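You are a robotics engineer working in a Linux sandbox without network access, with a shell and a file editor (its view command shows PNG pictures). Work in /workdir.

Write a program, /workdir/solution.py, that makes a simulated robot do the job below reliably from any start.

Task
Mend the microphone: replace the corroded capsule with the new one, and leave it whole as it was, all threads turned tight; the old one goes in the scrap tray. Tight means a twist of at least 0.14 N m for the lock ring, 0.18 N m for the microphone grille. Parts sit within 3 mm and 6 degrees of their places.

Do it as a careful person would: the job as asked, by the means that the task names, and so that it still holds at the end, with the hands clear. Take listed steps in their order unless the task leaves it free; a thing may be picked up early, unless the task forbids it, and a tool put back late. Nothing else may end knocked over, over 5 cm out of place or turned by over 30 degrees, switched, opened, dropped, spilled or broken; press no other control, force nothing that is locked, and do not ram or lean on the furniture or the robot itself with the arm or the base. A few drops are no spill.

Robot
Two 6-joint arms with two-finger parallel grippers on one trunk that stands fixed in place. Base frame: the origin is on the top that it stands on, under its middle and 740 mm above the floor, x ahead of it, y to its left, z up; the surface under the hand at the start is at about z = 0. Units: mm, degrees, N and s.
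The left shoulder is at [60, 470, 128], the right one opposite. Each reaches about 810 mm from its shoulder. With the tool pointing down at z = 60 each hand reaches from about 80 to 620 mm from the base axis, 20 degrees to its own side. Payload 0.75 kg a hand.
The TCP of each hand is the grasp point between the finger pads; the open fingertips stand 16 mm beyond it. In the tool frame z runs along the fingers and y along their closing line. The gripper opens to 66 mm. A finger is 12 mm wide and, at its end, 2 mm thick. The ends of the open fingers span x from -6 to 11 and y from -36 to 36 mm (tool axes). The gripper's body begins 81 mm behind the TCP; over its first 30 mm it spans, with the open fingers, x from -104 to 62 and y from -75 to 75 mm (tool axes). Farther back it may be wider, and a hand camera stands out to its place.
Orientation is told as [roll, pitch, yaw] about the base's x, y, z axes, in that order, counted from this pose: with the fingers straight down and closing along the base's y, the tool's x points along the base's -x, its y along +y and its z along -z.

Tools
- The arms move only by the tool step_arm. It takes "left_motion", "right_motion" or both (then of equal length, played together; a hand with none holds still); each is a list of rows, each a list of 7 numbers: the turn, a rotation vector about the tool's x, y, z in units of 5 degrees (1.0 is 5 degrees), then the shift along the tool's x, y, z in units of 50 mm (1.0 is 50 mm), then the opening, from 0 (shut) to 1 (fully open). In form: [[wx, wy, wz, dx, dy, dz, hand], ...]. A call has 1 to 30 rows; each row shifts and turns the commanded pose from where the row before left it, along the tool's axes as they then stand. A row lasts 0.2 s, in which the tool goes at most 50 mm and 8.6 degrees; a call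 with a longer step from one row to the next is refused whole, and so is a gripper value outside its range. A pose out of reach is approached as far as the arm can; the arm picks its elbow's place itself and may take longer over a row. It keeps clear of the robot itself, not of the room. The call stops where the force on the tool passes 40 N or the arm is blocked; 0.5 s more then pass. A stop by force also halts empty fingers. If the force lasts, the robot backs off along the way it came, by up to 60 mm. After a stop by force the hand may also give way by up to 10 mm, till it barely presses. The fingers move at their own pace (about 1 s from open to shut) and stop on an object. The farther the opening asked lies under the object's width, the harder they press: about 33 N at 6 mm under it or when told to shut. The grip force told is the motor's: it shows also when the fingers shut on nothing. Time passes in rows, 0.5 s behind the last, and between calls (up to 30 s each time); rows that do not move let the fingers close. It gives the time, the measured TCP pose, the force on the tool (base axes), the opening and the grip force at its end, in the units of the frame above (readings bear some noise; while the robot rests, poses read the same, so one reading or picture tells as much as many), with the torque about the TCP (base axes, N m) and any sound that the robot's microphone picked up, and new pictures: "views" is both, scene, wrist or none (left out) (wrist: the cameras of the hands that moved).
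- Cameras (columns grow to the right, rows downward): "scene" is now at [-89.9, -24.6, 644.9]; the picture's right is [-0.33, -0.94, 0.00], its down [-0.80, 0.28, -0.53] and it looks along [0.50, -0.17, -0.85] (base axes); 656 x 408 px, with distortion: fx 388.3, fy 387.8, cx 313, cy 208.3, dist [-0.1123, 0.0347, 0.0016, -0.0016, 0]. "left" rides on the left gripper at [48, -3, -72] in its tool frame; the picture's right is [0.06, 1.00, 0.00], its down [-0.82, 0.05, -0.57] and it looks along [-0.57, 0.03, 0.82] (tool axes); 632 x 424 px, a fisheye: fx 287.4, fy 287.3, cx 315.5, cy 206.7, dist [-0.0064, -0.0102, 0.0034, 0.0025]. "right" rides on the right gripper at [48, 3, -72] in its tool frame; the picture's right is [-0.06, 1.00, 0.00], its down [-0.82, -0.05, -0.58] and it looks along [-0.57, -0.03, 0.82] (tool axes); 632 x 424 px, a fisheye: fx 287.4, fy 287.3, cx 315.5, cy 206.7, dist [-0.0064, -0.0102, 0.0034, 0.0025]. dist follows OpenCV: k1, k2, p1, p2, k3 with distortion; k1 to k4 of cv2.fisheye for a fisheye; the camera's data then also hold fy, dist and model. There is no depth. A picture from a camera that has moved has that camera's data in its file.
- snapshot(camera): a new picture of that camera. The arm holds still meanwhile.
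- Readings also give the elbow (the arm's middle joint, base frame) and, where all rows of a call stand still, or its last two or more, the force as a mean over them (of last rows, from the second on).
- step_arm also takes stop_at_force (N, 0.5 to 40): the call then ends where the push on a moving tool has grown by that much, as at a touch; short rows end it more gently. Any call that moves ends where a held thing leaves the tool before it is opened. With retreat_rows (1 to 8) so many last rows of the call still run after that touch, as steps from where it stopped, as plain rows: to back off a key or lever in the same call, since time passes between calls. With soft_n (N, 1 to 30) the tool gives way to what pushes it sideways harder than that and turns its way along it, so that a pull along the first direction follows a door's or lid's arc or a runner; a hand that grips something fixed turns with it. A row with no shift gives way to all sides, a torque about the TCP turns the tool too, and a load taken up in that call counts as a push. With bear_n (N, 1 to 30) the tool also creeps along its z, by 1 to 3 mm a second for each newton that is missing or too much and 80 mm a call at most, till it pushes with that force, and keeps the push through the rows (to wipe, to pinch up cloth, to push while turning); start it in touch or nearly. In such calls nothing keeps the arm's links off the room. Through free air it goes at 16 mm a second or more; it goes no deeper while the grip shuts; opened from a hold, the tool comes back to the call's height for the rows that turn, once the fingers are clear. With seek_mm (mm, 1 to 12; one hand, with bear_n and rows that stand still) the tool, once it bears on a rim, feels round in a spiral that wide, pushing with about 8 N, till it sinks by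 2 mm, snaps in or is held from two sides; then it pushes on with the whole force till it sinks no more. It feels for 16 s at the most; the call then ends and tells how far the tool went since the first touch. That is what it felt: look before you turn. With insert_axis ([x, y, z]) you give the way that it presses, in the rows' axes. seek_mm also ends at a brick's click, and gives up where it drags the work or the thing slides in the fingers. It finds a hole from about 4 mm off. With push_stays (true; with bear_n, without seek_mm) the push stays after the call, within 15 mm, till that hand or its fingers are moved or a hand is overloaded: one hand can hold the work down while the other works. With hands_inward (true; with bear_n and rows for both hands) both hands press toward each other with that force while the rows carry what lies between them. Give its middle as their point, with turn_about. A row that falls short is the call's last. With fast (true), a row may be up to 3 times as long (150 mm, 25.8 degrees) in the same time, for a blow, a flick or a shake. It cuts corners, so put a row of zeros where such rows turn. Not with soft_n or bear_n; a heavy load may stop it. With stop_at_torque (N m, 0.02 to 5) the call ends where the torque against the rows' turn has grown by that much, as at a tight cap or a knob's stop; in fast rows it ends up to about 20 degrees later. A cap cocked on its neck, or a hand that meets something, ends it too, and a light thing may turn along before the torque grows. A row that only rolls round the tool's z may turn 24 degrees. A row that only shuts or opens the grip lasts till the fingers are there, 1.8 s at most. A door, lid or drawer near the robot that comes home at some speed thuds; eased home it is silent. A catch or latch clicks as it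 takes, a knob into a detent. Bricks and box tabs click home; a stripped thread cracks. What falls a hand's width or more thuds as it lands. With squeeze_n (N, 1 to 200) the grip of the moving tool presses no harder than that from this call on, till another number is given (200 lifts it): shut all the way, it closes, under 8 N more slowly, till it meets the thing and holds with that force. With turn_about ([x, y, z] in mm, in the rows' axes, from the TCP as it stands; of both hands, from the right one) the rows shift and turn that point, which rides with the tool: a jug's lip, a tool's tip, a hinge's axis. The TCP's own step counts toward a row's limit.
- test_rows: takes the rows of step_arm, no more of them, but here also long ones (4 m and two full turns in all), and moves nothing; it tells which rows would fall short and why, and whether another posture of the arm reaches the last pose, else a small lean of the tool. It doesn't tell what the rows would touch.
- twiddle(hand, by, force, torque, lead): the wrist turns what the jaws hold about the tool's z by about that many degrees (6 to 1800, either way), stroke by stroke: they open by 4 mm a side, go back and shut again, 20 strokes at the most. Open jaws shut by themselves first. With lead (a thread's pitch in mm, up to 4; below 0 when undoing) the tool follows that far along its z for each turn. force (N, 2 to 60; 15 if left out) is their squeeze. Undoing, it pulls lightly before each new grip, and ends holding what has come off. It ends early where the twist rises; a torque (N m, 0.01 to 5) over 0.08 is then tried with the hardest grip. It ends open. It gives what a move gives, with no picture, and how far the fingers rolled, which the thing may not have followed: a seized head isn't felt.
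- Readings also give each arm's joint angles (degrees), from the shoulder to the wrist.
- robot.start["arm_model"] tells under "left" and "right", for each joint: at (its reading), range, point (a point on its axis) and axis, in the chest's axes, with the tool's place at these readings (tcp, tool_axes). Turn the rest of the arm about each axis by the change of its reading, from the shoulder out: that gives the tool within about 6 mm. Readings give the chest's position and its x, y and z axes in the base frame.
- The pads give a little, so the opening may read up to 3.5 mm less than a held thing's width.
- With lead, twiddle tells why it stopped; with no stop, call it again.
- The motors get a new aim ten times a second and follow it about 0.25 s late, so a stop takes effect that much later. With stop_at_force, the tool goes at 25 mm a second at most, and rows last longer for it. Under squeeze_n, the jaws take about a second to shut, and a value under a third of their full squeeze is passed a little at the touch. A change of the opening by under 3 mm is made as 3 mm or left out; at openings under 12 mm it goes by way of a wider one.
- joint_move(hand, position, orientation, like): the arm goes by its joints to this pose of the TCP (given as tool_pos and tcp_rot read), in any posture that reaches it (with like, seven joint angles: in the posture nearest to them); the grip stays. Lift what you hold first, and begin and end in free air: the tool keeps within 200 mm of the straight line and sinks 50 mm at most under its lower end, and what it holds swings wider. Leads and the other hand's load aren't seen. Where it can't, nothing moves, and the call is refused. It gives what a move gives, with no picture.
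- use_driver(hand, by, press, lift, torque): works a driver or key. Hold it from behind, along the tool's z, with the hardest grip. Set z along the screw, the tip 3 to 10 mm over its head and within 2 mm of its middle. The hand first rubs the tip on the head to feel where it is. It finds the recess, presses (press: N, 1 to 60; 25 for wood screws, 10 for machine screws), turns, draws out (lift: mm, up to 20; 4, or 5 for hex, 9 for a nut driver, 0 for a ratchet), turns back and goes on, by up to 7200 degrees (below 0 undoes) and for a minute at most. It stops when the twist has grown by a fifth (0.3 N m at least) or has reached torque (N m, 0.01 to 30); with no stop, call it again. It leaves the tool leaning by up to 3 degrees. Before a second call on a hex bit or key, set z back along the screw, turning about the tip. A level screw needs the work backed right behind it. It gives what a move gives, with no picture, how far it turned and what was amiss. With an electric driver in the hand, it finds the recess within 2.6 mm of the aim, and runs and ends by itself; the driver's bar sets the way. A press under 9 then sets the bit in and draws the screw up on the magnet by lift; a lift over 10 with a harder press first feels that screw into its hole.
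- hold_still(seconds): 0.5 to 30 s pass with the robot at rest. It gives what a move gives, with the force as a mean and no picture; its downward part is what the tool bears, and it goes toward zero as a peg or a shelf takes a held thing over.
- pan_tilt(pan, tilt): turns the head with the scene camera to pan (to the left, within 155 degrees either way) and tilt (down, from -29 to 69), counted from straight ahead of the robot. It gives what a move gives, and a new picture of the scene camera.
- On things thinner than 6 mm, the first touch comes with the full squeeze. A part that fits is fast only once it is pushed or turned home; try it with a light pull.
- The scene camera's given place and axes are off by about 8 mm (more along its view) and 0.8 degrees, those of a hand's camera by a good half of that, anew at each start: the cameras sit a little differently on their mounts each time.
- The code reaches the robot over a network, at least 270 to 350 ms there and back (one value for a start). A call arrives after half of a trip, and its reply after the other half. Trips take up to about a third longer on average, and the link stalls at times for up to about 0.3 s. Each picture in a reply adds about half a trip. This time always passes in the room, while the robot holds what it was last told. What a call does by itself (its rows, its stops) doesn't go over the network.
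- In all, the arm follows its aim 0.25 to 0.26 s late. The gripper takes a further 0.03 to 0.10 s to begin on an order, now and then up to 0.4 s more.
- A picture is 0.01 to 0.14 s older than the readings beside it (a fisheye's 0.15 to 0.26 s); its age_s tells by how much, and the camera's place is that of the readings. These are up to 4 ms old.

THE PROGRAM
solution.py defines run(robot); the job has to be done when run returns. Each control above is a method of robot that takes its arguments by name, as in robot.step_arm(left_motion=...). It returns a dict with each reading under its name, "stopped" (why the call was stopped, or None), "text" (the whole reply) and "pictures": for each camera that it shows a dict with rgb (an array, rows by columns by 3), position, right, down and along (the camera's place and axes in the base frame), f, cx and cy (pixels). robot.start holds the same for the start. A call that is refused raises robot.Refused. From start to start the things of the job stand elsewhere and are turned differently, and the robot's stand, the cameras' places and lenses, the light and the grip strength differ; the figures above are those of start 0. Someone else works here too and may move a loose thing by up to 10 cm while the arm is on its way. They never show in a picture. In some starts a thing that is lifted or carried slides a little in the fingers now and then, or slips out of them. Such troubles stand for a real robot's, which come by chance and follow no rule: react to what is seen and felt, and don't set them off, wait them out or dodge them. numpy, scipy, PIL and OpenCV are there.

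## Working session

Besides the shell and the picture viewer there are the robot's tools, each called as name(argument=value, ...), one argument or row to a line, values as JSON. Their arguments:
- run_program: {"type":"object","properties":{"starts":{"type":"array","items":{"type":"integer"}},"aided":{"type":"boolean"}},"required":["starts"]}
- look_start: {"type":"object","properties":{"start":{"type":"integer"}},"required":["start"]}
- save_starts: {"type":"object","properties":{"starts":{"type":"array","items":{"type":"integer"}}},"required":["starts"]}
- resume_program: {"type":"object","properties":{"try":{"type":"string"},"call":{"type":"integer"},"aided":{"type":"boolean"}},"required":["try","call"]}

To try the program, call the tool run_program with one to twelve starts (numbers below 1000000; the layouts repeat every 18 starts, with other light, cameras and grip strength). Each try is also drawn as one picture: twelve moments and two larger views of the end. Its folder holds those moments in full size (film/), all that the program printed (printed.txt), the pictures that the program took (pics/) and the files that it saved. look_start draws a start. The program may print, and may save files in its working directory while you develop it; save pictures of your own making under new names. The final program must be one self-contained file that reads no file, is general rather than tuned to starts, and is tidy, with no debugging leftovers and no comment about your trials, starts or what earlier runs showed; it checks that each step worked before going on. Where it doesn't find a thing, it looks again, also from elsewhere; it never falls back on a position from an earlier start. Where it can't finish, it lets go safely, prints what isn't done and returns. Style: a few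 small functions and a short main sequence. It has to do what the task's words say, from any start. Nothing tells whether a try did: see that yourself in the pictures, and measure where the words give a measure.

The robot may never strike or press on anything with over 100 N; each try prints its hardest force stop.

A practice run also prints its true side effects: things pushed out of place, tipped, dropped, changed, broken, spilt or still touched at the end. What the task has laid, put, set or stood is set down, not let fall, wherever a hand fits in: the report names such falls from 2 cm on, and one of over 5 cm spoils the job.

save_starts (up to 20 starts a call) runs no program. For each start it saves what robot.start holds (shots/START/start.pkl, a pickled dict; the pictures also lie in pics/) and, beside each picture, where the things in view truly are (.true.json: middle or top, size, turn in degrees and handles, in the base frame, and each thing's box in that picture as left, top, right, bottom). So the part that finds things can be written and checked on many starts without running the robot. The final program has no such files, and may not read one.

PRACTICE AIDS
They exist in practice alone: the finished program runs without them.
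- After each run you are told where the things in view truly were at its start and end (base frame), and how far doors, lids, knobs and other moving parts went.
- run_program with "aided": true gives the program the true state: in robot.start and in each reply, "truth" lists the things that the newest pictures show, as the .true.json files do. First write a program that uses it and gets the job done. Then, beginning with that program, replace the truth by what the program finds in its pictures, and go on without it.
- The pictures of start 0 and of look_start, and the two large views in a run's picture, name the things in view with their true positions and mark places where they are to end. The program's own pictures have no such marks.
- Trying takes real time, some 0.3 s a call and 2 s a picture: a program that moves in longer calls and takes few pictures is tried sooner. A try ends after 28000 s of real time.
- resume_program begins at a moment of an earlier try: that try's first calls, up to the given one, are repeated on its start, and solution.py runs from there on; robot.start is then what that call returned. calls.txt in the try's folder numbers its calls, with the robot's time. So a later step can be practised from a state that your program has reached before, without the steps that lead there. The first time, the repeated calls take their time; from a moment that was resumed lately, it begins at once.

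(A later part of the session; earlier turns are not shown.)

View /workdir/pics/s.png

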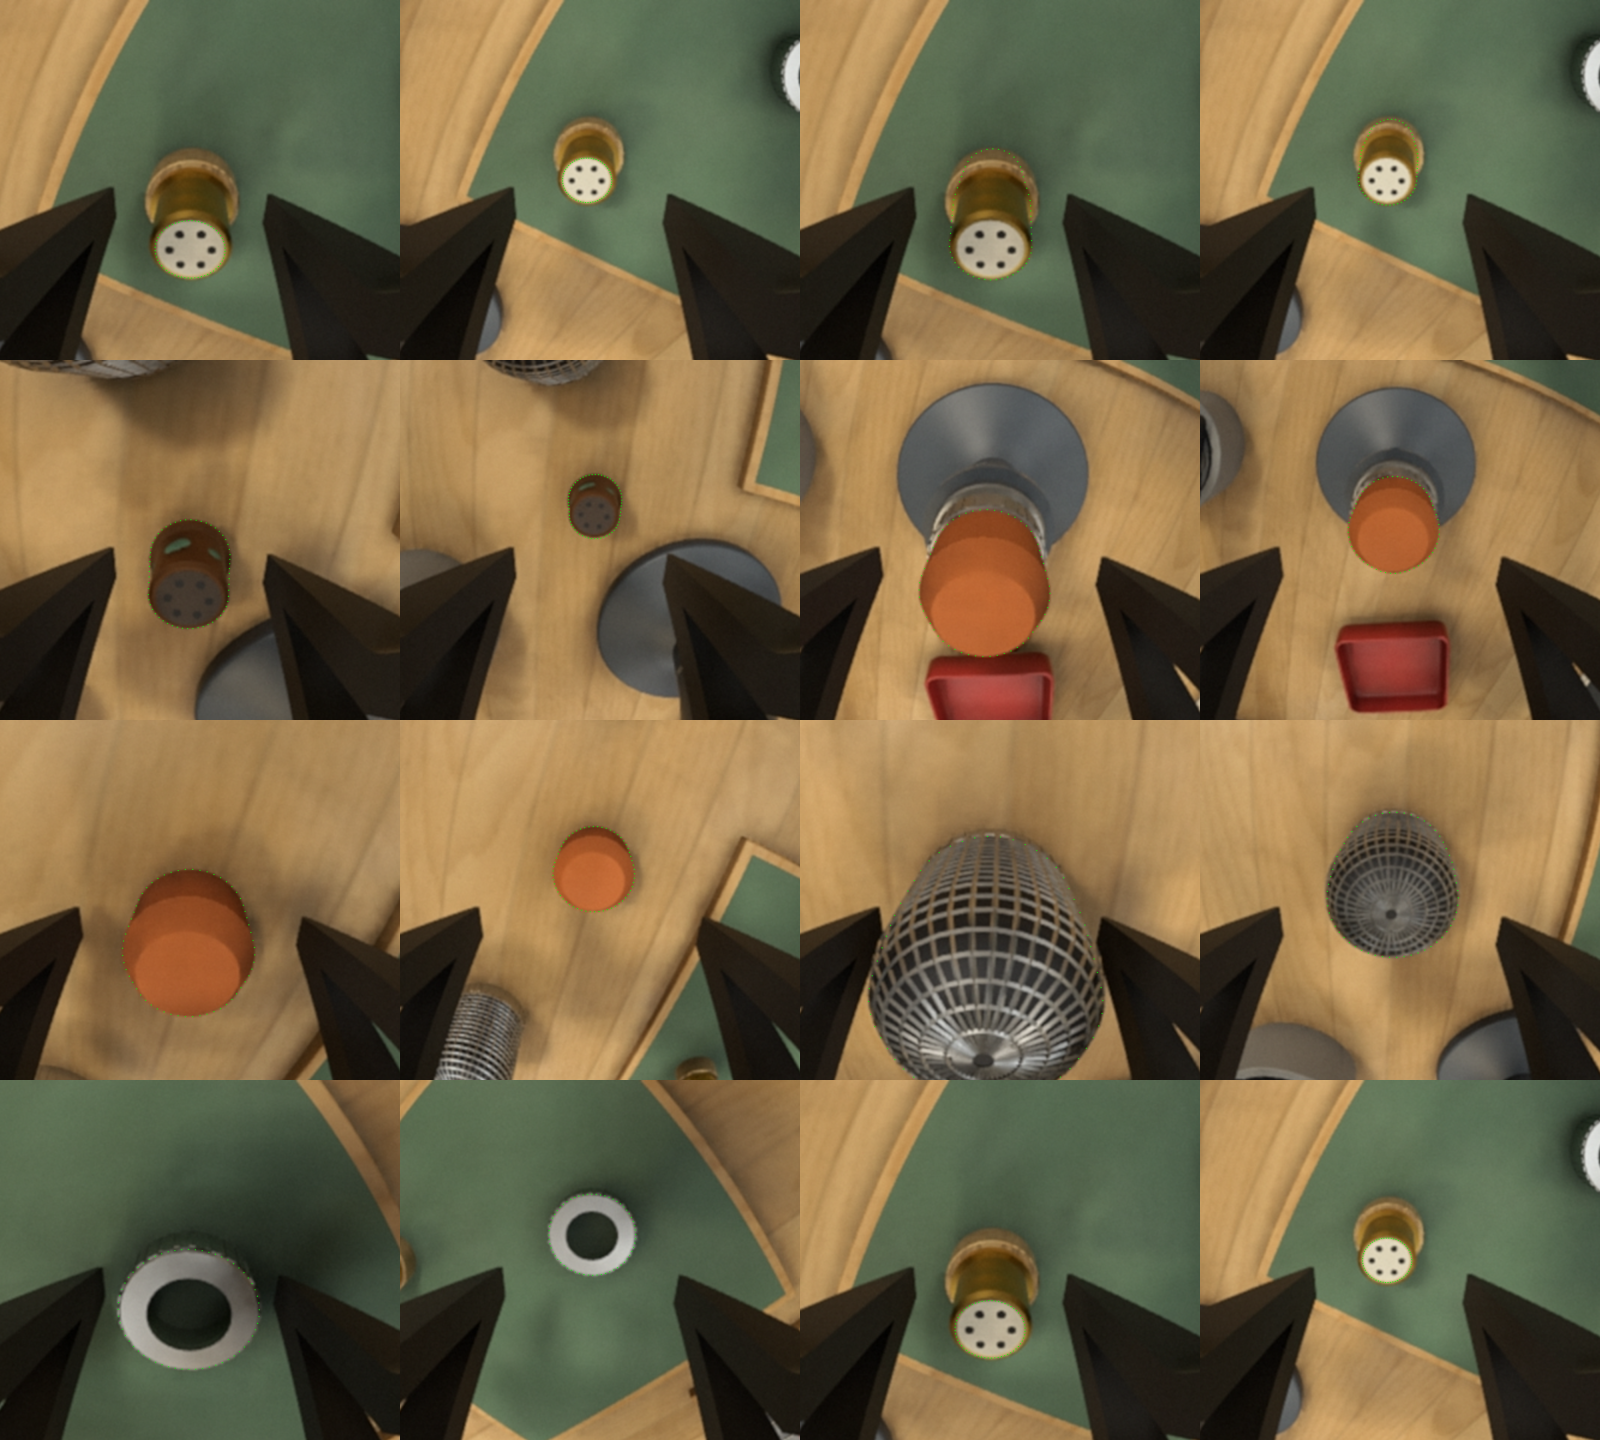

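```bash
cd /workdir; ls; ls dev; wc -l dev/*.py; cat dev/core.py
```

```text
dev
pics
runs
shots
solution.py
start0
__pycache__
ba.py
ba2.py
base.py
cache_73309017.pk
cache_76786702.pk
cache_83093743.pk
cache_85632576.pk
calls.py
core.py
ex.py
geo.py
harness.py
kin.py
sheet.py
t1.py
t10.py
t11.py
t12.py
t13.py
t2.py
t3.py
t4.py
t5.py
t6.py
t7.py
t8.py
t9.py
x15.py
   36 dev/ba.py
   51 dev/ba2.py
   56 dev/base.py
    7 dev/calls.py
  420 dev/core.py
   49 dev/ex.py
   58 dev/geo.py
   61 dev/harness.py
   24 dev/kin.py
   19 dev/sheet.py
    8 dev/t1.py
   17 dev/t10.py
   21 dev/t11.py
   15 dev/t12.py
   37 dev/t13.py
   10 dev/t2.py
    8 dev/t3.py
   12 dev/t4.py
   34 dev/t5.py
   17 dev/t6.py
    9 dev/t7.py
   20 dev/t8.py
   32 dev/t9.py
   56 dev/x15.py
 1077 total
import cv2
import numpy as np
from scipy.optimize import least_squares
from scipy.spatial import cKDTree
from scipy.spatial.transform import Rotation

UP = np.array([0.0, 0.0, 1.0])
JOINTS = [0, 1, 3, 4, 5, 6]
FINGERTIPS = np.array([[8.7, -32.6, 15.8], [8.7, 33.4, 15.8]])
PLAY = np.array([0.08, 0.4, 0.3, 0.12, 0.12, 0.1])


# ---------------------------------------------------------------- geometry

def turn(vector):
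    return Rotation.from_rotvec(vector, degrees=True).as_matrix()


def turn_of(matrix):
    return Rotation.from_matrix(matrix).as_rotvec(degrees=True)


def unit(v):
    return v / np.linalg.norm(v, axis=-1, keepdims=True)


def pointing(yaw, lean=0.0, sway=0.0):
    """Tool axes: fingers down, camera facing yaw, then leant ahead and swayed sideways."""
    return turn(UP * yaw) @ np.diag([-1.0, 1.0, -1.0]) @ turn([0, -lean, 0]) @ turn([sway, 0, 0])


def blur(image, sigma):
    return cv2.GaussianBlur(image, (0, 0), sigma)


class View:
    """A picture with its lens and the camera's place."""

    def __init__(self, picture):
        self.lens = picture
        self.rgb = np.asarray(picture["rgb"])
        self.place = np.array(picture["position"], float)
        self.axes = Rotation.from_matrix(np.array([picture[k] for k in ("right", "down", "along")]).T).as_matrix()
        self.focal = np.array([picture["f"], picture.get("fy", picture["f"])])
        self.centre = np.array([picture["cx"], picture["cy"]])
        self.dist = np.array(picture.get("dist", np.zeros(5)), float)
        self.fisheye = picture.get("model") == "fisheye"

    def pixels(self, points):
        """Where points of the base frame show; far outside the picture if they don't."""
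        x, y, z = np.moveaxis((points - self.place) @ self.axes, -1, 0)
        k, r = self.dist, np.hypot(x, y) + 1e-9
        t = np.arctan2(r, z)
        if self.fisheye:
            s = t * np.polyval([*k[3::-1], 1], t * t) / r
            uv = np.stack([x * s, y * s], -1)
        else:
            x, y = x / np.maximum(z, 1), y / np.maximum(z, 1)
            q = x * x + y * y
            s = np.polyval([k[4], k[1], k[0], 1], q)
            uv = np.stack([x * s + 2 * k[2] * x * y + k[3] * (q + 2 * x * x),
                           y * s + 2 * k[3] * x * y + k[2] * (q + 2 * y * y)], -1)
        return np.where((t < 1.08)[..., None], uv * self.focal + self.centre, -1e3)

    def rays(self, pixels):
        d = (np.atleast_2d(pixels) - self.centre) / self.focal
        if self.fisheye:
            r = t = np.linalg.norm(d, axis=1) + 1e-9
            for _ in range(6):
                t = r / np.polyval([*self.dist[3::-1], 1], t * t)
            local = np.c_[d * (np.sin(t) / r)[:, None], np.cos(t)]
        else:
            d = cv2.undistortPoints(d[:, None], np.eye(3), self.dist)[:, 0]
            local = unit(np.c_[d, np.ones(len(d))])
        return local @ self.axes.T

    def on_level(self, pixels, z):
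        rays = self.rays(pixels)
        return self.place + rays * ((z - self.place[2]) / rays[:, 2])[:, None]

    def in_hand(self, points):
        return self.tool[0] + points @ self.tool[1].T

    def sample(self, image, points):
        uv = self.pixels(points).astype(np.float32)
        return cv2.remap(image, uv[..., 0], uv[..., 1], cv2.INTER_LINEAR)


def level_grid(x0, x1, y0, y1, z, step=1.0):
    x, y = np.meshgrid(np.arange(x0, x1, step), np.arange(y0, y1, step), indexing="ij")
    return np.dstack([x, y, np.full(x.shape, float(z))])


# ---------------------------------------------------------------- arms

class Arm:
    """One arm. Poses are true ones: the readings corrected by what calibrate() finds."""

    def __init__(self, link, side):
        self.link, self.side, self.sign = link, side, 1 if side == "left" else -1
        start = link.reading
        model = start["arm_model"][side]
        chest = np.array(start["chest position"])
        self.at = np.array(model["at"])[JOINTS]
        self.limits = np.array(model["range"])[JOINTS]
        self.points = np.array(model["point"])[JOINTS] + chest
        self.hinges = unit(np.array(model["axis"])[JOINTS])
        self.home = np.array(model["tcp"]) + chest, Rotation.from_matrix(np.array(model["tool_axes"]).T).as_matrix()
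        self.offsets = np.zeros(6)
        view, (p, axes) = View(start["pictures"][side]), self.read_pose()
        self.mount = axes.T @ (view.place - p), axes.T @ view.axes
        self.aim = p, axes
        self.sag = np.zeros(6)
        self.opening = 1.0

    def read(self, name):
        return np.array(self.link.reading[f"{self.side}_{name}"])

    def read_pose(self):
        return self.read("tool_pos"), Rotation.from_euler("xyz", self.read("tcp_rot"), degrees=True).as_matrix() @ pointing(0)

    def forward(self, q, with_slopes=False):
        axes, shift, points, hinges = np.eye(3), np.zeros(3), [], []
        for point, hinge, step in zip(self.points, self.hinges, turn(self.hinges * (q - self.at)[:, None])):
            points.append(axes @ point + shift)
            hinges.append(axes @ hinge)
            shift, axes = shift + axes @ (point - step @ point), axes @ step
        p, axes = axes @ self.home[0] + shift, axes @ self.home[1]
        if with_slopes:
            return p, axes, np.c_[np.radians(np.cross(hinges, p - np.array(points))), hinges].T
        return p, axes

    def inverse(self, p, axes, q):
        """Joint angles near q for a pose, or None if it is out of reach."""
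        for _ in range(60):
            at, facing, slopes = self.forward(q, True)
            miss = np.r_[p - at, turn_of(axes @ facing.T)]
            if abs(miss).max() < 0.01:
                return q
            step = np.linalg.solve(slopes.T @ slopes + 1e-4 * np.eye(6), slopes.T @ miss)
            q = q + step * min(1, 15 / abs(step).max())
        return None

    def joints(self):
        rough = self.read("joint angles")[JOINTS]
        fine = self.inverse(*self.read_pose(), rough)
        return rough if fine is None else fine

    def pose(self):
        return self.forward(self.joints() + self.offsets)

    def place_camera(self, view):
        p, axes = self.forward(view.joints + self.offsets)
        view.place, view.axes = p + axes @ self.mount[0], axes @ self.mount[1]
        view.tool = p, axes
        return view

    def view(self, reply):
        view = View(reply["pictures"][self.side])
        view.arm, view.joints, view.width = self, self.joints(), float(self.read("width"))
        return self.place_camera(view)

    def look(self):
        return self.view(self.play([[0.0] * 6 + [self.opening]], views="wrist"))

    def play(self, rows, **options):
        for first in range(0, len(rows), 30):
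            reply = self.link.call("step_arm", **{self.side + "_motion": rows[first:first + 30]}, **options)
            if reply["stopped"]:
                self.aim = self.read_pose()
                break
        self.opening = rows[-1][6]
        return reply

    def rows_to(self, p, axes, pace=40.0):
        """Rows that take the commanded pose straight to a pose as the readings tell it."""
        start, facing = self.aim
        swing = turn_of(facing.T @ axes)
        count = int(max(np.linalg.norm(p - start) / pace, np.linalg.norm(swing) / 8)) + 1
        self.aim = p, axes
        return [[*(swing / count / 5).tolist(), *((facing @ turn(swing * i / count)).T @ (p - start) / count / 50).tolist(), self.opening]
                for i in range(count)]

    def bearing(self, p):
        """The direction from the shoulder to a point, as a yaw."""
        return np.degrees(np.arctan2(*(p - self.points[0])[1::-1]))

    def twist(self):
        """How far the hand is turned from the middle of its roll, anticlockwise from above."""
        return self.sign * self.joints()[5]

    def down(self, p, twist=None):
        return pointing(self.bearing(p) + (self.twist() if twist is None else twist) + self.sign * self.offsets[5])

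    def move(self, p, axes, pace=40.0, free=True, **options):
        """One straight move that allows for each joint's friction; in free air it learns the sag."""
        now = self.joints()
        goal = self.inverse(p, axes, now + self.offsets) - self.offsets
        command = goal + self.sag + PLAY * np.clip((goal - now) / 0.15, -1, 1)
        reply = self.play(self.rows_to(*self.forward(command), pace), **options)
        if free and not reply["stopped"]:
            self.sag = np.clip(self.sag + 0.7 * (goal - self.joints()), -3, 3)
        return reply

    def settle(self, p, axes, within=0.7, pace=40.0):
        for _ in range(8):
            miss = self.pose()[0] - p
            if np.hypot(*miss[:2]) < within and abs(miss[2]) < 2 * within and np.linalg.norm(turn_of(self.pose()[1] @ axes.T)) < within:
                return
            self.move(p, axes, pace)

    def roll(self, angle, rise=0.0, step=22.0, **options):
        """Turn the hand anticlockwise, as seen from above, about its own axis."""
        count = int(abs(angle) / step) + 1
        p, axes = self.aim
        self.aim = p - axes[:, 2] * rise, axes @ turn([0, 0, -angle])
        return self.play([[0.0, 0.0, -angle / count / 5, 0.0, 0.0, -rise / count / 50, self.opening]] * count, **options)

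    def grip(self, width, **options):
        self.play([[0.0] * 6 + [float(np.clip(width / 66, 0, 1))]], **options)
        return float(self.read("width"))


class Link:
    """The robot, with its newest readings kept."""

    def __init__(self, robot):
        self.robot, self.reading = robot, robot.start

    def call(self, name, **arguments):
        reply = getattr(self.robot, name)(**arguments)
        if "left_tool_pos" in reply:
            self.reading = reply
        return reply


# ---------------------------------------------------------------- calibration on the bench's grain

def tints(view):
    """Log red over green, log green over blue and log brightness of each pixel."""
    logs = np.log(blur(view.rgb.astype(np.float32), 0.8) + 4)
    return np.dstack([logs[..., 0] - logs[..., 1], logs[..., 1] - logs[..., 2], logs.mean(2)])


def wood_tint(tint):
    a, b, light = np.moveaxis(tint, -1, 0)
    return np.median(tint[(a > 0.05) & (a < 0.5) & (b > 0.25) & (b < 0.95) & (light > 3.7)], axis=0)


def grain_marks(view):
    """Marks in the wood's grain as seen from above: places, descriptors and directions."""
    tint = tints(view)
    off = tint - wood_tint(tint)
    wood = ((abs(off[..., 0]) < 0.09) & (abs(off[..., 1]) < 0.16) & (off[..., 2] > -0.7)).astype(np.uint8)
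    wood = cv2.erode(cv2.morphologyEx(wood, cv2.MORPH_OPEN, np.ones((7, 7))), np.ones((5, 5)))
    grid = level_grid(-60, 450, -380, 380, 0)
    light, mask = cv2.split(view.sample(np.dstack([np.log(view.rgb.sum(2) + 10.0), wood]).astype(np.float32), grid))
    mask = ((mask > 0.99) & (unit(view.place - grid)[..., 2] > 0.4)).astype(np.float32)

    def mean(image, sigma):
        return blur(image * mask, sigma) / (blur(mask, sigma) + 1e-6)

    grain = (mean(light, 1) - mean(light, 4)) * mask
    grain = np.clip(128 + 45 * grain / (np.sqrt(mean(grain ** 2, 12)) + 1e-3), 15, 240).astype(np.uint8)
    finder = cv2.SIFT_create(2500, contrastThreshold=0.02, edgeThreshold=20)
    marks, looks = finder.detectAndCompute(grain, cv2.erode(mask.astype(np.uint8), np.ones((7, 7))))
    places = np.array([[m.pt[1], m.pt[0], 0] for m in marks]).reshape(-1, 3) + grid[0, 0]
    return places, looks, np.array([m.angle for m in marks])


def shared_marks(first, second):
    """Places of the marks that two views have in common."""
    (a, a_looks, a_angles), (b, b_looks, b_angles) = first, second
    none = np.zeros((0, 3)), np.zeros((0, 3))
    if min(len(a), len(b)) < 50:
        return none
    gap = (a_looks ** 2).sum(1)[:, None] + (b_looks ** 2).sum(1) - 2 * a_looks @ b_looks.T
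    near = cKDTree(a).sparse_distance_matrix(cKDTree(b), 65, output_type="ndarray")
    near = near[abs((a_angles[near["i"]] - b_angles[near["j"]] + 180) % 360 - 180) < 30]
    cost = np.full(gap.shape, 1e9, np.float32)
    cost[near["i"], near["j"]] = gap[near["i"], near["j"]]
    best, two = cost.argmin(1), np.partition(cost, 1, axis=1)
    clear = (two[:, 0] < 0.64 * two[:, 1]) & (two[:, 1] < 1e9)
    a, b = a[clear], b[best[clear]]
    if len(a) < 25:
        return none
    agree = cv2.findHomography(a[:, :2].copy(), b[:, :2].copy(), cv2.RANSAC, 2.0, maxIters=4000)[1].ravel() > 0
    return (a[agree], b[agree]) if agree.sum() >= 20 else none


def fingertip_corners(views):
    """Pixels of the two open fingertips' near corners, which stay put while all else changes."""
    light = np.percentile([v.rgb.max(2) for v in views], 70, axis=0).astype(np.float32)
    light = cv2.resize(light, None, fx=4, fy=4, interpolation=cv2.INTER_CUBIC)
    corners = []
    for side, guess in zip((-1, 1), views[0].pixels(views[0].in_hand(FINGERTIPS))):
        left, top = np.maximum(4 * (guess - 75), 0).astype(int)
        patch = light[top:top + 600, left:left + 600]
        dark = patch < np.mean(np.percentile(patch, [3, 55]))
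        outline = max(cv2.findContours(dark.astype(np.uint8), cv2.RETR_EXTERNAL, cv2.CHAIN_APPROX_NONE)[0], key=cv2.contourArea)
        outline = (outline[:, 0] + [left, top] + 0.5) / 4 - 0.5
        tip = outline[np.argmin(outline @ [0.6 * side, 1])]
        reach, inner = np.linalg.norm(outline - tip, axis=1), (outline - tip) @ [side, -0.6] < 0
        lines = [cv2.fitLine(outline[part].astype(np.float32), cv2.DIST_HUBER, 0, 0.01, 0.01).ravel()
                 for part in (inner & (reach > 3) & (reach < 17), ~inner & (reach > 6) & (reach < 35))]
        along = np.linalg.solve(np.c_[lines[0][:2], -lines[1][:2]], lines[1][2:] - lines[0][2:])[0]
        corners.append(lines[0][2:] + along * lines[0][:2])
    return np.array(corners)


def calibrate(arms, views):
    """Find each arm's joint offsets and camera mount from how the grain lines up between views."""
    marks = [grain_marks(v) for v in views]
    pairs = []
    for i in range(len(views)):
        for j in range(i):
            a, b = shared_marks(marks[i], marks[j])
            keep = np.linspace(0, len(a) - 1, min(len(a), 50)).astype(int)
            pairs += [(i, j, *(unit(x - views[n].place) @ views[n].axes for n, x in ((i, a[k]), (j, b[k])))) for k in keep]
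    first, second, first_rays, second_rays = map(np.array, zip(*pairs))
    own = [[v for v in views if v.arm is arm] for arm in arms]
    tips = [(vs[0], fingertip_corners(vs)) for vs in own]
    mounts = [arm.mount for arm in arms]
    spread = np.tile([1.0, 0.5, 0.5, 2.5, 1.0, 2.5, 4, 4, 4, 0.4, 0.4, 0.4], len(arms))

    def apply(x):
        for arm, (place, axes), part in zip(arms, mounts, x.reshape(-1, 12)):
            arm.offsets, arm.mount = part[:6], (place + part[6:9], turn(part[9:]) @ axes)
        for view in views:
            view.arm.place_camera(view)

    def misses(x):
        apply(x)
        places, axes = np.array([v.place for v in views]), np.array([v.axes for v in views])
        sights = [(places[n], np.einsum("kij,kj->ki", axes[n], rays)) for n, rays in ((first, first_rays), (second, second_rays))]
        out = []
        for (eye, ray), (other_eye, other_ray) in (sights, sights[::-1]):
            out.append(unit(eye - ray * (eye[:, 2] / ray[:, 2])[:, None] - other_eye) - other_ray)
        return np.r_[200 * np.ravel(out), np.ravel([v.pixels(v.in_hand(FINGERTIPS)) - seen for v, seen in tips]), x / spread]

    x = np.zeros(len(spread))
    for scale in (3.0, 0.5):
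        x = least_squares(misses, x, loss="cauchy", f_scale=scale, x_scale=spread, max_nfev=25).x
    return x, np.median(abs(misses(x)[:-len(x)])), len(pairs), np.bincount(np.r_[first,second])


SURVEY=[(200,220,280,-90,0,0),(250,170,230,-20,-15,0),(280,170,240,-165,-10,0),(300,290,140,-130,0,0),(130,290,130,-70,-10,0),(170,200,250,-90,-35,0),(200,190,230,-90,0,25),(220,250,220,-90,20,-25),(220,230,260,-120,-15,-20)]
def both(link,arms,rows,**o):
    n=max(map(len,rows)); rows=[r+[[0.0]*6+[a.opening]]*(n-len(r)) for a,r in zip(arms,rows)]
    return link.call('step_arm',**{a.side+'_motion':r for a,r in zip(arms,rows)},**o)


# ---------------------------------------------------------------- outlines of round things

FOOT = [(62, 2), (62, 10)]


def frame_of(axis):
    side = unit(np.cross(axis, np.eye(3)[np.argmin(abs(axis))]))
    return np.c_[side, np.cross(axis, side), axis]


def outline(view, shape, foot, axes):
    """A round thing's outline: points in the thing's own axes, their pixels and outward normals."""
    angles = np.linspace(0, 2 * np.pi, 90, endpoint=False)
    skin = np.vstack([np.c_[r * np.cos(angles), r * np.sin(angles), np.full(90, z)] for r, z in shape])
    pixels = view.pixels(foot + skin @ axes.T)
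    ring = cv2.convexHull(pixels.astype(np.float32), returnPoints=False).ravel()
    ring = np.r_[ring, ring[0]]
    way = np.r_[0, np.cumsum(np.linalg.norm(np.diff(pixels[ring], axis=0), axis=1))]
    stations = np.linspace(0, way[-1], 120, endpoint=False)
    points = np.array([np.interp(stations, way, skin[ring, k]) for k in range(3)]).T
    pixels = view.pixels(foot + points @ axes.T)
    ahead = np.roll(pixels, -1, 0) - np.roll(pixels, 1, 0) + 1e-9
    return points, pixels, unit(ahead[:, ::-1] * [1, -1])


def edge_offsets(view, inside, pixels, normals, reach):
    """How far along each normal the thing's edge lies, and whether one shows there."""
    steps = np.arange(-reach - 3, reach + 3.1, 0.5)
    uv = (pixels[:, None] + steps[:, None] * normals[:, None]).astype(np.float32)
    colour, member = (cv2.remap(x.astype(np.float32), uv[..., 0], uv[..., 1], cv2.INTER_LINEAR) for x in (view.rgb, inside))
    slope = np.linalg.norm(colour[:, 8:-4] - colour[:, 4:-8], axis=2)
    change = np.clip(member[:, :-12] - member[:, 12:], 0, 1)
    score = slope * change * (uv[:, 6:-6] > 3).all(2) * (uv[:, 6:-6] < np.array(view.rgb.shape[1::-1]) - 4).all(2)
    best = score.argmax(1)
    weight = np.clip(slope - 0.6 * slope[np.arange(len(best)), best][:, None], 0, None)
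    weight = weight * (abs(np.arange(slope.shape[1]) - best[:, None]) <= 3)
    return weight @ steps[6:-6] / (weight.sum(1) + 1e-9), score.max(1) > 12


def fit_round(sights, shape, foot, axes=np.eye(3), free=(0, 1), reaches=(10, 5, 3, 2)):
    """Shift and tip a round thing till its outline meets the edges seen in (view, mask) pairs."""
    free = list(free)

    def moved(x):
        step = np.zeros(6)
        step[free] = x
        return foot + step[:3], turn(step[3:]) @ axes

    for reach in reaches:
        edges = []
        for view, inside in sights:
            points, pixels, normals = outline(view, shape, foot, axes)
            offsets, found = edge_offsets(view, inside, pixels, normals, reach)
            edges.append((view, points[found], (pixels + normals * offsets[:, None])[found], normals[found]))

        def misses(x):
            at, facing = moved(x)
            return np.concatenate([((v.pixels(at + p @ facing.T) - seen) * n).sum(1) for v, p, seen, n in edges] + [0.05 * x])

        fit = least_squares(misses, np.zeros(len(free)), loss="cauchy", f_scale=reach / 4)
        foot, axes = moved(fit.x)
    return foot, axes, (abs(fit.fun[:-len(free)]) < 1).sum() / (120 * len(sights))


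def grey_mask(view):
    off = tints(view)
    off = off - wood_tint(off)
    return (off[..., 0] + off[..., 1] < -0.4) & (off[..., 2] > -1.5)
```

```bash
cd /workdir; cat dev/harness.py; cat dev/ex.py; cat solution.py; cat dev/calls.py; cat dev/sheet.py
```

```text
import os,glob,pickle,builtins,time
import numpy as np
from PIL import Image
np.set_printoptions(precision=2,suppress=True,linewidth=250)
def dbg(*a):
    with open('dbg.txt','a') as f: builtins.print(*a,file=f)
def slim(r,files):
    d={k:v for k,v in r.items() if k!='pictures'}
    d['pictures']={c:{**{a:b for a,b in p.items() if a!='rgb'},'file':files.get(c)} for c,p in (r.get('pictures') or {}).items()}
    return d
def fat(r):
    d=dict(r); d['pictures']={c:{**p,'rgb':np.array(Image.open(p['file']).convert('RGB'))} for c,p in r['pictures'].items()}
    return d
def read_log(run):
    out=[]
    with open(run+'/log.pk','rb') as f:
        while True:
            try: out.append(pickle.load(f))
            except EOFError: return out
class Dev:
    """Logs every call; replays the first calls of an earlier try."""
    def __init__(s,robot,replay=None,upto=0):
        s.r=robot; s.Refused=robot.Refused if robot else Exception; s.n=0; s.old=read_log('/workdir/runs/'+replay)[:upto+1] if replay else []
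        s.f=open('log.pk','wb')
        if s.old: s.start=fat(s.old[0][2]); s.put(s.old[0])
        else: s.start=robot.start; s.put(('start',{},slim(s.start,s.files(s.start))))
        s.last=s.start; s.truth=s.start.get('truth')
    def files(s,r):
        out={}
        for c,p in (r.get('pictures') or {}).items():
            fs=sorted(glob.glob(os.getcwd()+f'/pics/*_{c}.png'),key=lambda f:int(f.split('/')[-1].split('_')[0]))
            out[c]=fs[-1] if fs else None
        return out
    def put(s,e): pickle.dump(e,s.f); s.f.flush()
    def __getattr__(s,n):
        def f(**k):
            if s.n+1<len(s.old):
                s.n+=1; e=s.old[s.n]
                if e[0]!=n: raise RuntimeError(f'replay mismatch at {s.n}: {e[0]} vs {n}')
                s.put(e)
                if 'refused' in e[2]: raise s.Refused(e[2]['refused'])
                r=fat(e[2])
            else:
                try: r=getattr(s.r,n)(**k)
                except s.Refused as x:
                    s.n+=1; s.put((n,k,{'refused':str(x),'pictures':{}})); dbg('REFUSED',s.n,n,x); raise
                s.n+=1; s.put((n,k,slim(r,s.files(r))))
            if 'left_tool_pos' in r: s.last=r
            if r.get('truth'): s.truth=r['truth']
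            return r
        return f
def extra(r):
    return [l for l in r['text'].split('\n') if not l.startswith(('left_','right_','chest','head','time_s','left joints allow','right joints allow'))]
def show(arm,tag=''):
    r=arm.link.reading; p,R=arm.pose()
    dbg(f"[{arm.link.robot.n}] {tag} t={r['time_s']} p={p.round(1)} z={np.degrees(R[:2,2]).round(1)} yaw={np.degrees(np.arctan2(-R[1,0],-R[0,0])):.0f} F={arm.read('wrist_force')} T={arm.read('ft_torque')} w={arm.read('width')} g={arm.read('grip_force')}",r['stopped'] or '',extra(r) or '')
def things(dev,*names):
    for t in dev.truth or []:
        if 'centre' in t and any(n in t['name'] for n in names or ('desk','grille','caps','ring','foam','wind')): dbg('    T',t['name'],t['centre'],t.get('size'),'yaw',t.get('yaw'),'tilt',t.get('tilt'))
def true_of(truth,name):
    return [t for t in truth if name in t['name'] and 'centre' in t][0]
from core import *; from harness import *
def begin(robot,replay=None,upto=0):
    dev=Dev(robot,replay,upto); link=Link(dev); arms=[Arm(link,s) for s in ('left','right')]; views=[]
    for x,y,z,yaw,lean,sway in SURVEY:
        both(link,arms,[a.rows_to(np.array([x,y*a.sign,z],float),pointing(yaw*a.sign,lean,sway*a.sign)) for a in arms])
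        r=both(link,arms,[[[0.0]*6+[1.0]]]*2,views='wrist'); views+=[a.view(r) for a in arms]
    key='/workdir/dev/cache_%s.pk'%abs(int(dev.start['pictures']['left']['rgb'].sum()))
    if os.path.exists(key):
        for a,(o,m) in zip(arms,pickle.load(open(key,'rb'))): a.offsets,a.mount=o,m
        for v in views: v.arm.place_camera(v)
    else:
        dbg(calibrate(arms,views)[:3]); pickle.dump([(a.offsets,a.mount) for a in arms],open(key,'wb'))
    both(link,arms,[a.rows_to(np.array([230,330*a.sign,260],float),pointing(-70*a.sign)) for a in arms])
    return dev,link,arms,views
def seen(dev,cam='scene'):
    dev.snapshot(camera=cam); things(dev)
def foot_of(v,m,free=(0,1)):
    f,a,q=fit_round([(v,grey_mask(v))],FOOT,m,free=free); dbg('   foot',f.round(1),round(q,2),'hand-foot',(v.tool[0]-f).round(1)); return f
def at(m,z): return np.array([m[0],m[1],z],float)
def glide(A,p,R,step=12,within=1.0):
    a=A.pose()[0]; n=int(abs(a[2]-p[2])/step)+1
    for z in np.linspace(a[2],p[2],n+1)[1:]:
        A.move(at(p,z),R,pace=8)
    A.settle(p,R,within)
def strokes(dev,A,m,z,n,width,force=20,angle=330,pitch=1.5,names=('desk','grille','ring','corr')):
    for i in range(n):
        A.roll(-np.sign(angle)*165-A.twist()); m=foot_of(A.look(),m)
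        A.settle(at(m,z+pitch*angle/360*i),A.down(m),.6); show(A,'set')
        A.grip(0,squeeze_n=force); 
        A.roll(angle,pitch*angle/360,step=15); show(A,'turned'); m=foot_of(A.look(),m); things(dev,*names)
        if i<n-1: A.grip(width)
    return m
def lift(A,m,z):
    R=A.down(m); a=A.pose()[0][2]
    for h in np.linspace(a,z,int((z-a)/12)+2)[1:]: A.move(at(m,h),R,pace=5)
    show(A,'lifted')
def put(A,s,z,width=66,safe=205):
    A.roll(-A.twist()); s=at(s,safe); A.move(s,A.down(s,0)); A.move(at(s,z+25),A.down(s,0)); A.look()
    glide(A,at(s,z),A.down(s,0)); show(A,'put'); A.grip(width); A.look(); A.move(at(s,z+70),A.down(s,0),pace=15); A.look(); things(A.link.robot); A.move(s,A.down(s,0))
def side_look(B,m,z=150):
    yaw=B.bearing(m)+180; R=pointing(yaw,-25); p=at(m,z+30)+pointing(yaw)[:,0]*-110
    B.roll(160-B.twist()) if 0 else None
def pick(A,s,z,width,force,safe=205):
    s=at(s,safe); A.move(s,A.down(s,0)); A.grip(width); A.move(at(s,z+45),A.down(s,0)); A.look(); glide(A,at(s,z),A.down(s,0),within=.7); A.look(); A.grip(0,squeeze_n=force); show(A,'picked'); A.move(at(s,z+60),A.down(s,0)); A.look(); A.move(s,A.down(s,0))
def lower(dev,A,m,zs,names):
    R=A.down(m)
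    for z in zs:
        A.move(at(m,z),R,pace=3,free=False); show(A,'lower')
    A.look(); things(dev,*names)
import sys; sys.path.insert(0,'/workdir/dev')
from ex import *
def run(robot):
    dev=Dev(robot); link=Link(dev); log=read_log('/workdir/runs/019_start2')
    link.reading=fat(log[0][2]); A=Arm(link,'left'); link.reading=robot.start; A.opening=0.0
    def step(d,**k):
        A.roll(d,views='wrist',**k); g=true_of(dev.truth,'ring'); m=true_of(dev.truth,'desk'); r=link.reading
        dbg(d,'J6',A.joints()[5].round(1),'Tz',A.read('ft_torque')[2],'Fz',A.read('wrist_force')[2],'ring',g['yaw'],g['centre'][2],'mic',m['yaw'],A.read('width'),extra(r) or '')
    for i in range(14): step(2)
    for i in range(10): step(-3)
    for i in range(10): step(-5,bear_n=25)
import sys; sys.path.insert(0,'/workdir/dev')
from harness import *
log=read_log('/workdir/runs/'+sys.argv[1]); a,b=int(sys.argv[2]),int(sys.argv[3])
for i,(n,k,r) in enumerate(log):
    if a<=i<=b and 'left_tool_pos' in r:
        s='left' if 'left_motion' in k else 'right'; rows=np.array(k.get(s+'_motion',[[0]*7]))
        print(i,r['time_s'],s[0],len(rows),(rows[:,:6].sum(0)*[5,5,5,50,50,50]).round(1),round(rows[-1,6],2),{x:y for x,y in k.items() if 'motion' not in x} or '',r[s+'_tool_pos'],'F',r[s+'_wrist_force'],'Tz',r[s+'_ft_torque'][2],'w',r[s+'_width'],r[s+'_grip_force'],extra(r) or '',[p['file'].split('/')[-1] for p in r['pictures'].values()] or '')
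import sys
from PIL import Image, ImageDraw
def sheet(files,out,cols=2,scale=1.0,crop=None):
    ims=[]
    for f in files:
        im=Image.open(f).convert('RGB')
        if crop: im=im.crop(crop)
        im=im.resize((int(im.width*scale),int(im.height*scale)),Image.LANCZOS)
        ImageDraw.Draw(im).text((3,3),'/'.join(f.split('/')[-3:]).replace('/pics',''),fill=(255,255,0))
        ims.append(im)
    w=max(i.width for i in ims);h=max(i.height for i in ims)
    S=Image.new('RGB',(w*cols,h*((len(ims)+cols-1)//cols)))
    for k,i in enumerate(ims): S.paste(i,(w*(k%cols),h*(k//cols)))
    S.save(out)
if __name__=='__main__':
    import argparse
    a=argparse.ArgumentParser();a.add_argument('files',nargs='+');a.add_argument('-c',type=int,default=2);a.add_argument('-s',type=float,default=1);a.add_argument('-o',default='/workdir/pics/s.png');a.add_argument('-k',default=None)
    a=a.parse_args()
    sheet(a.files,a.o,a.c,a.s,tuple(map(int,a.k.split(','))) if a.k else None)
```

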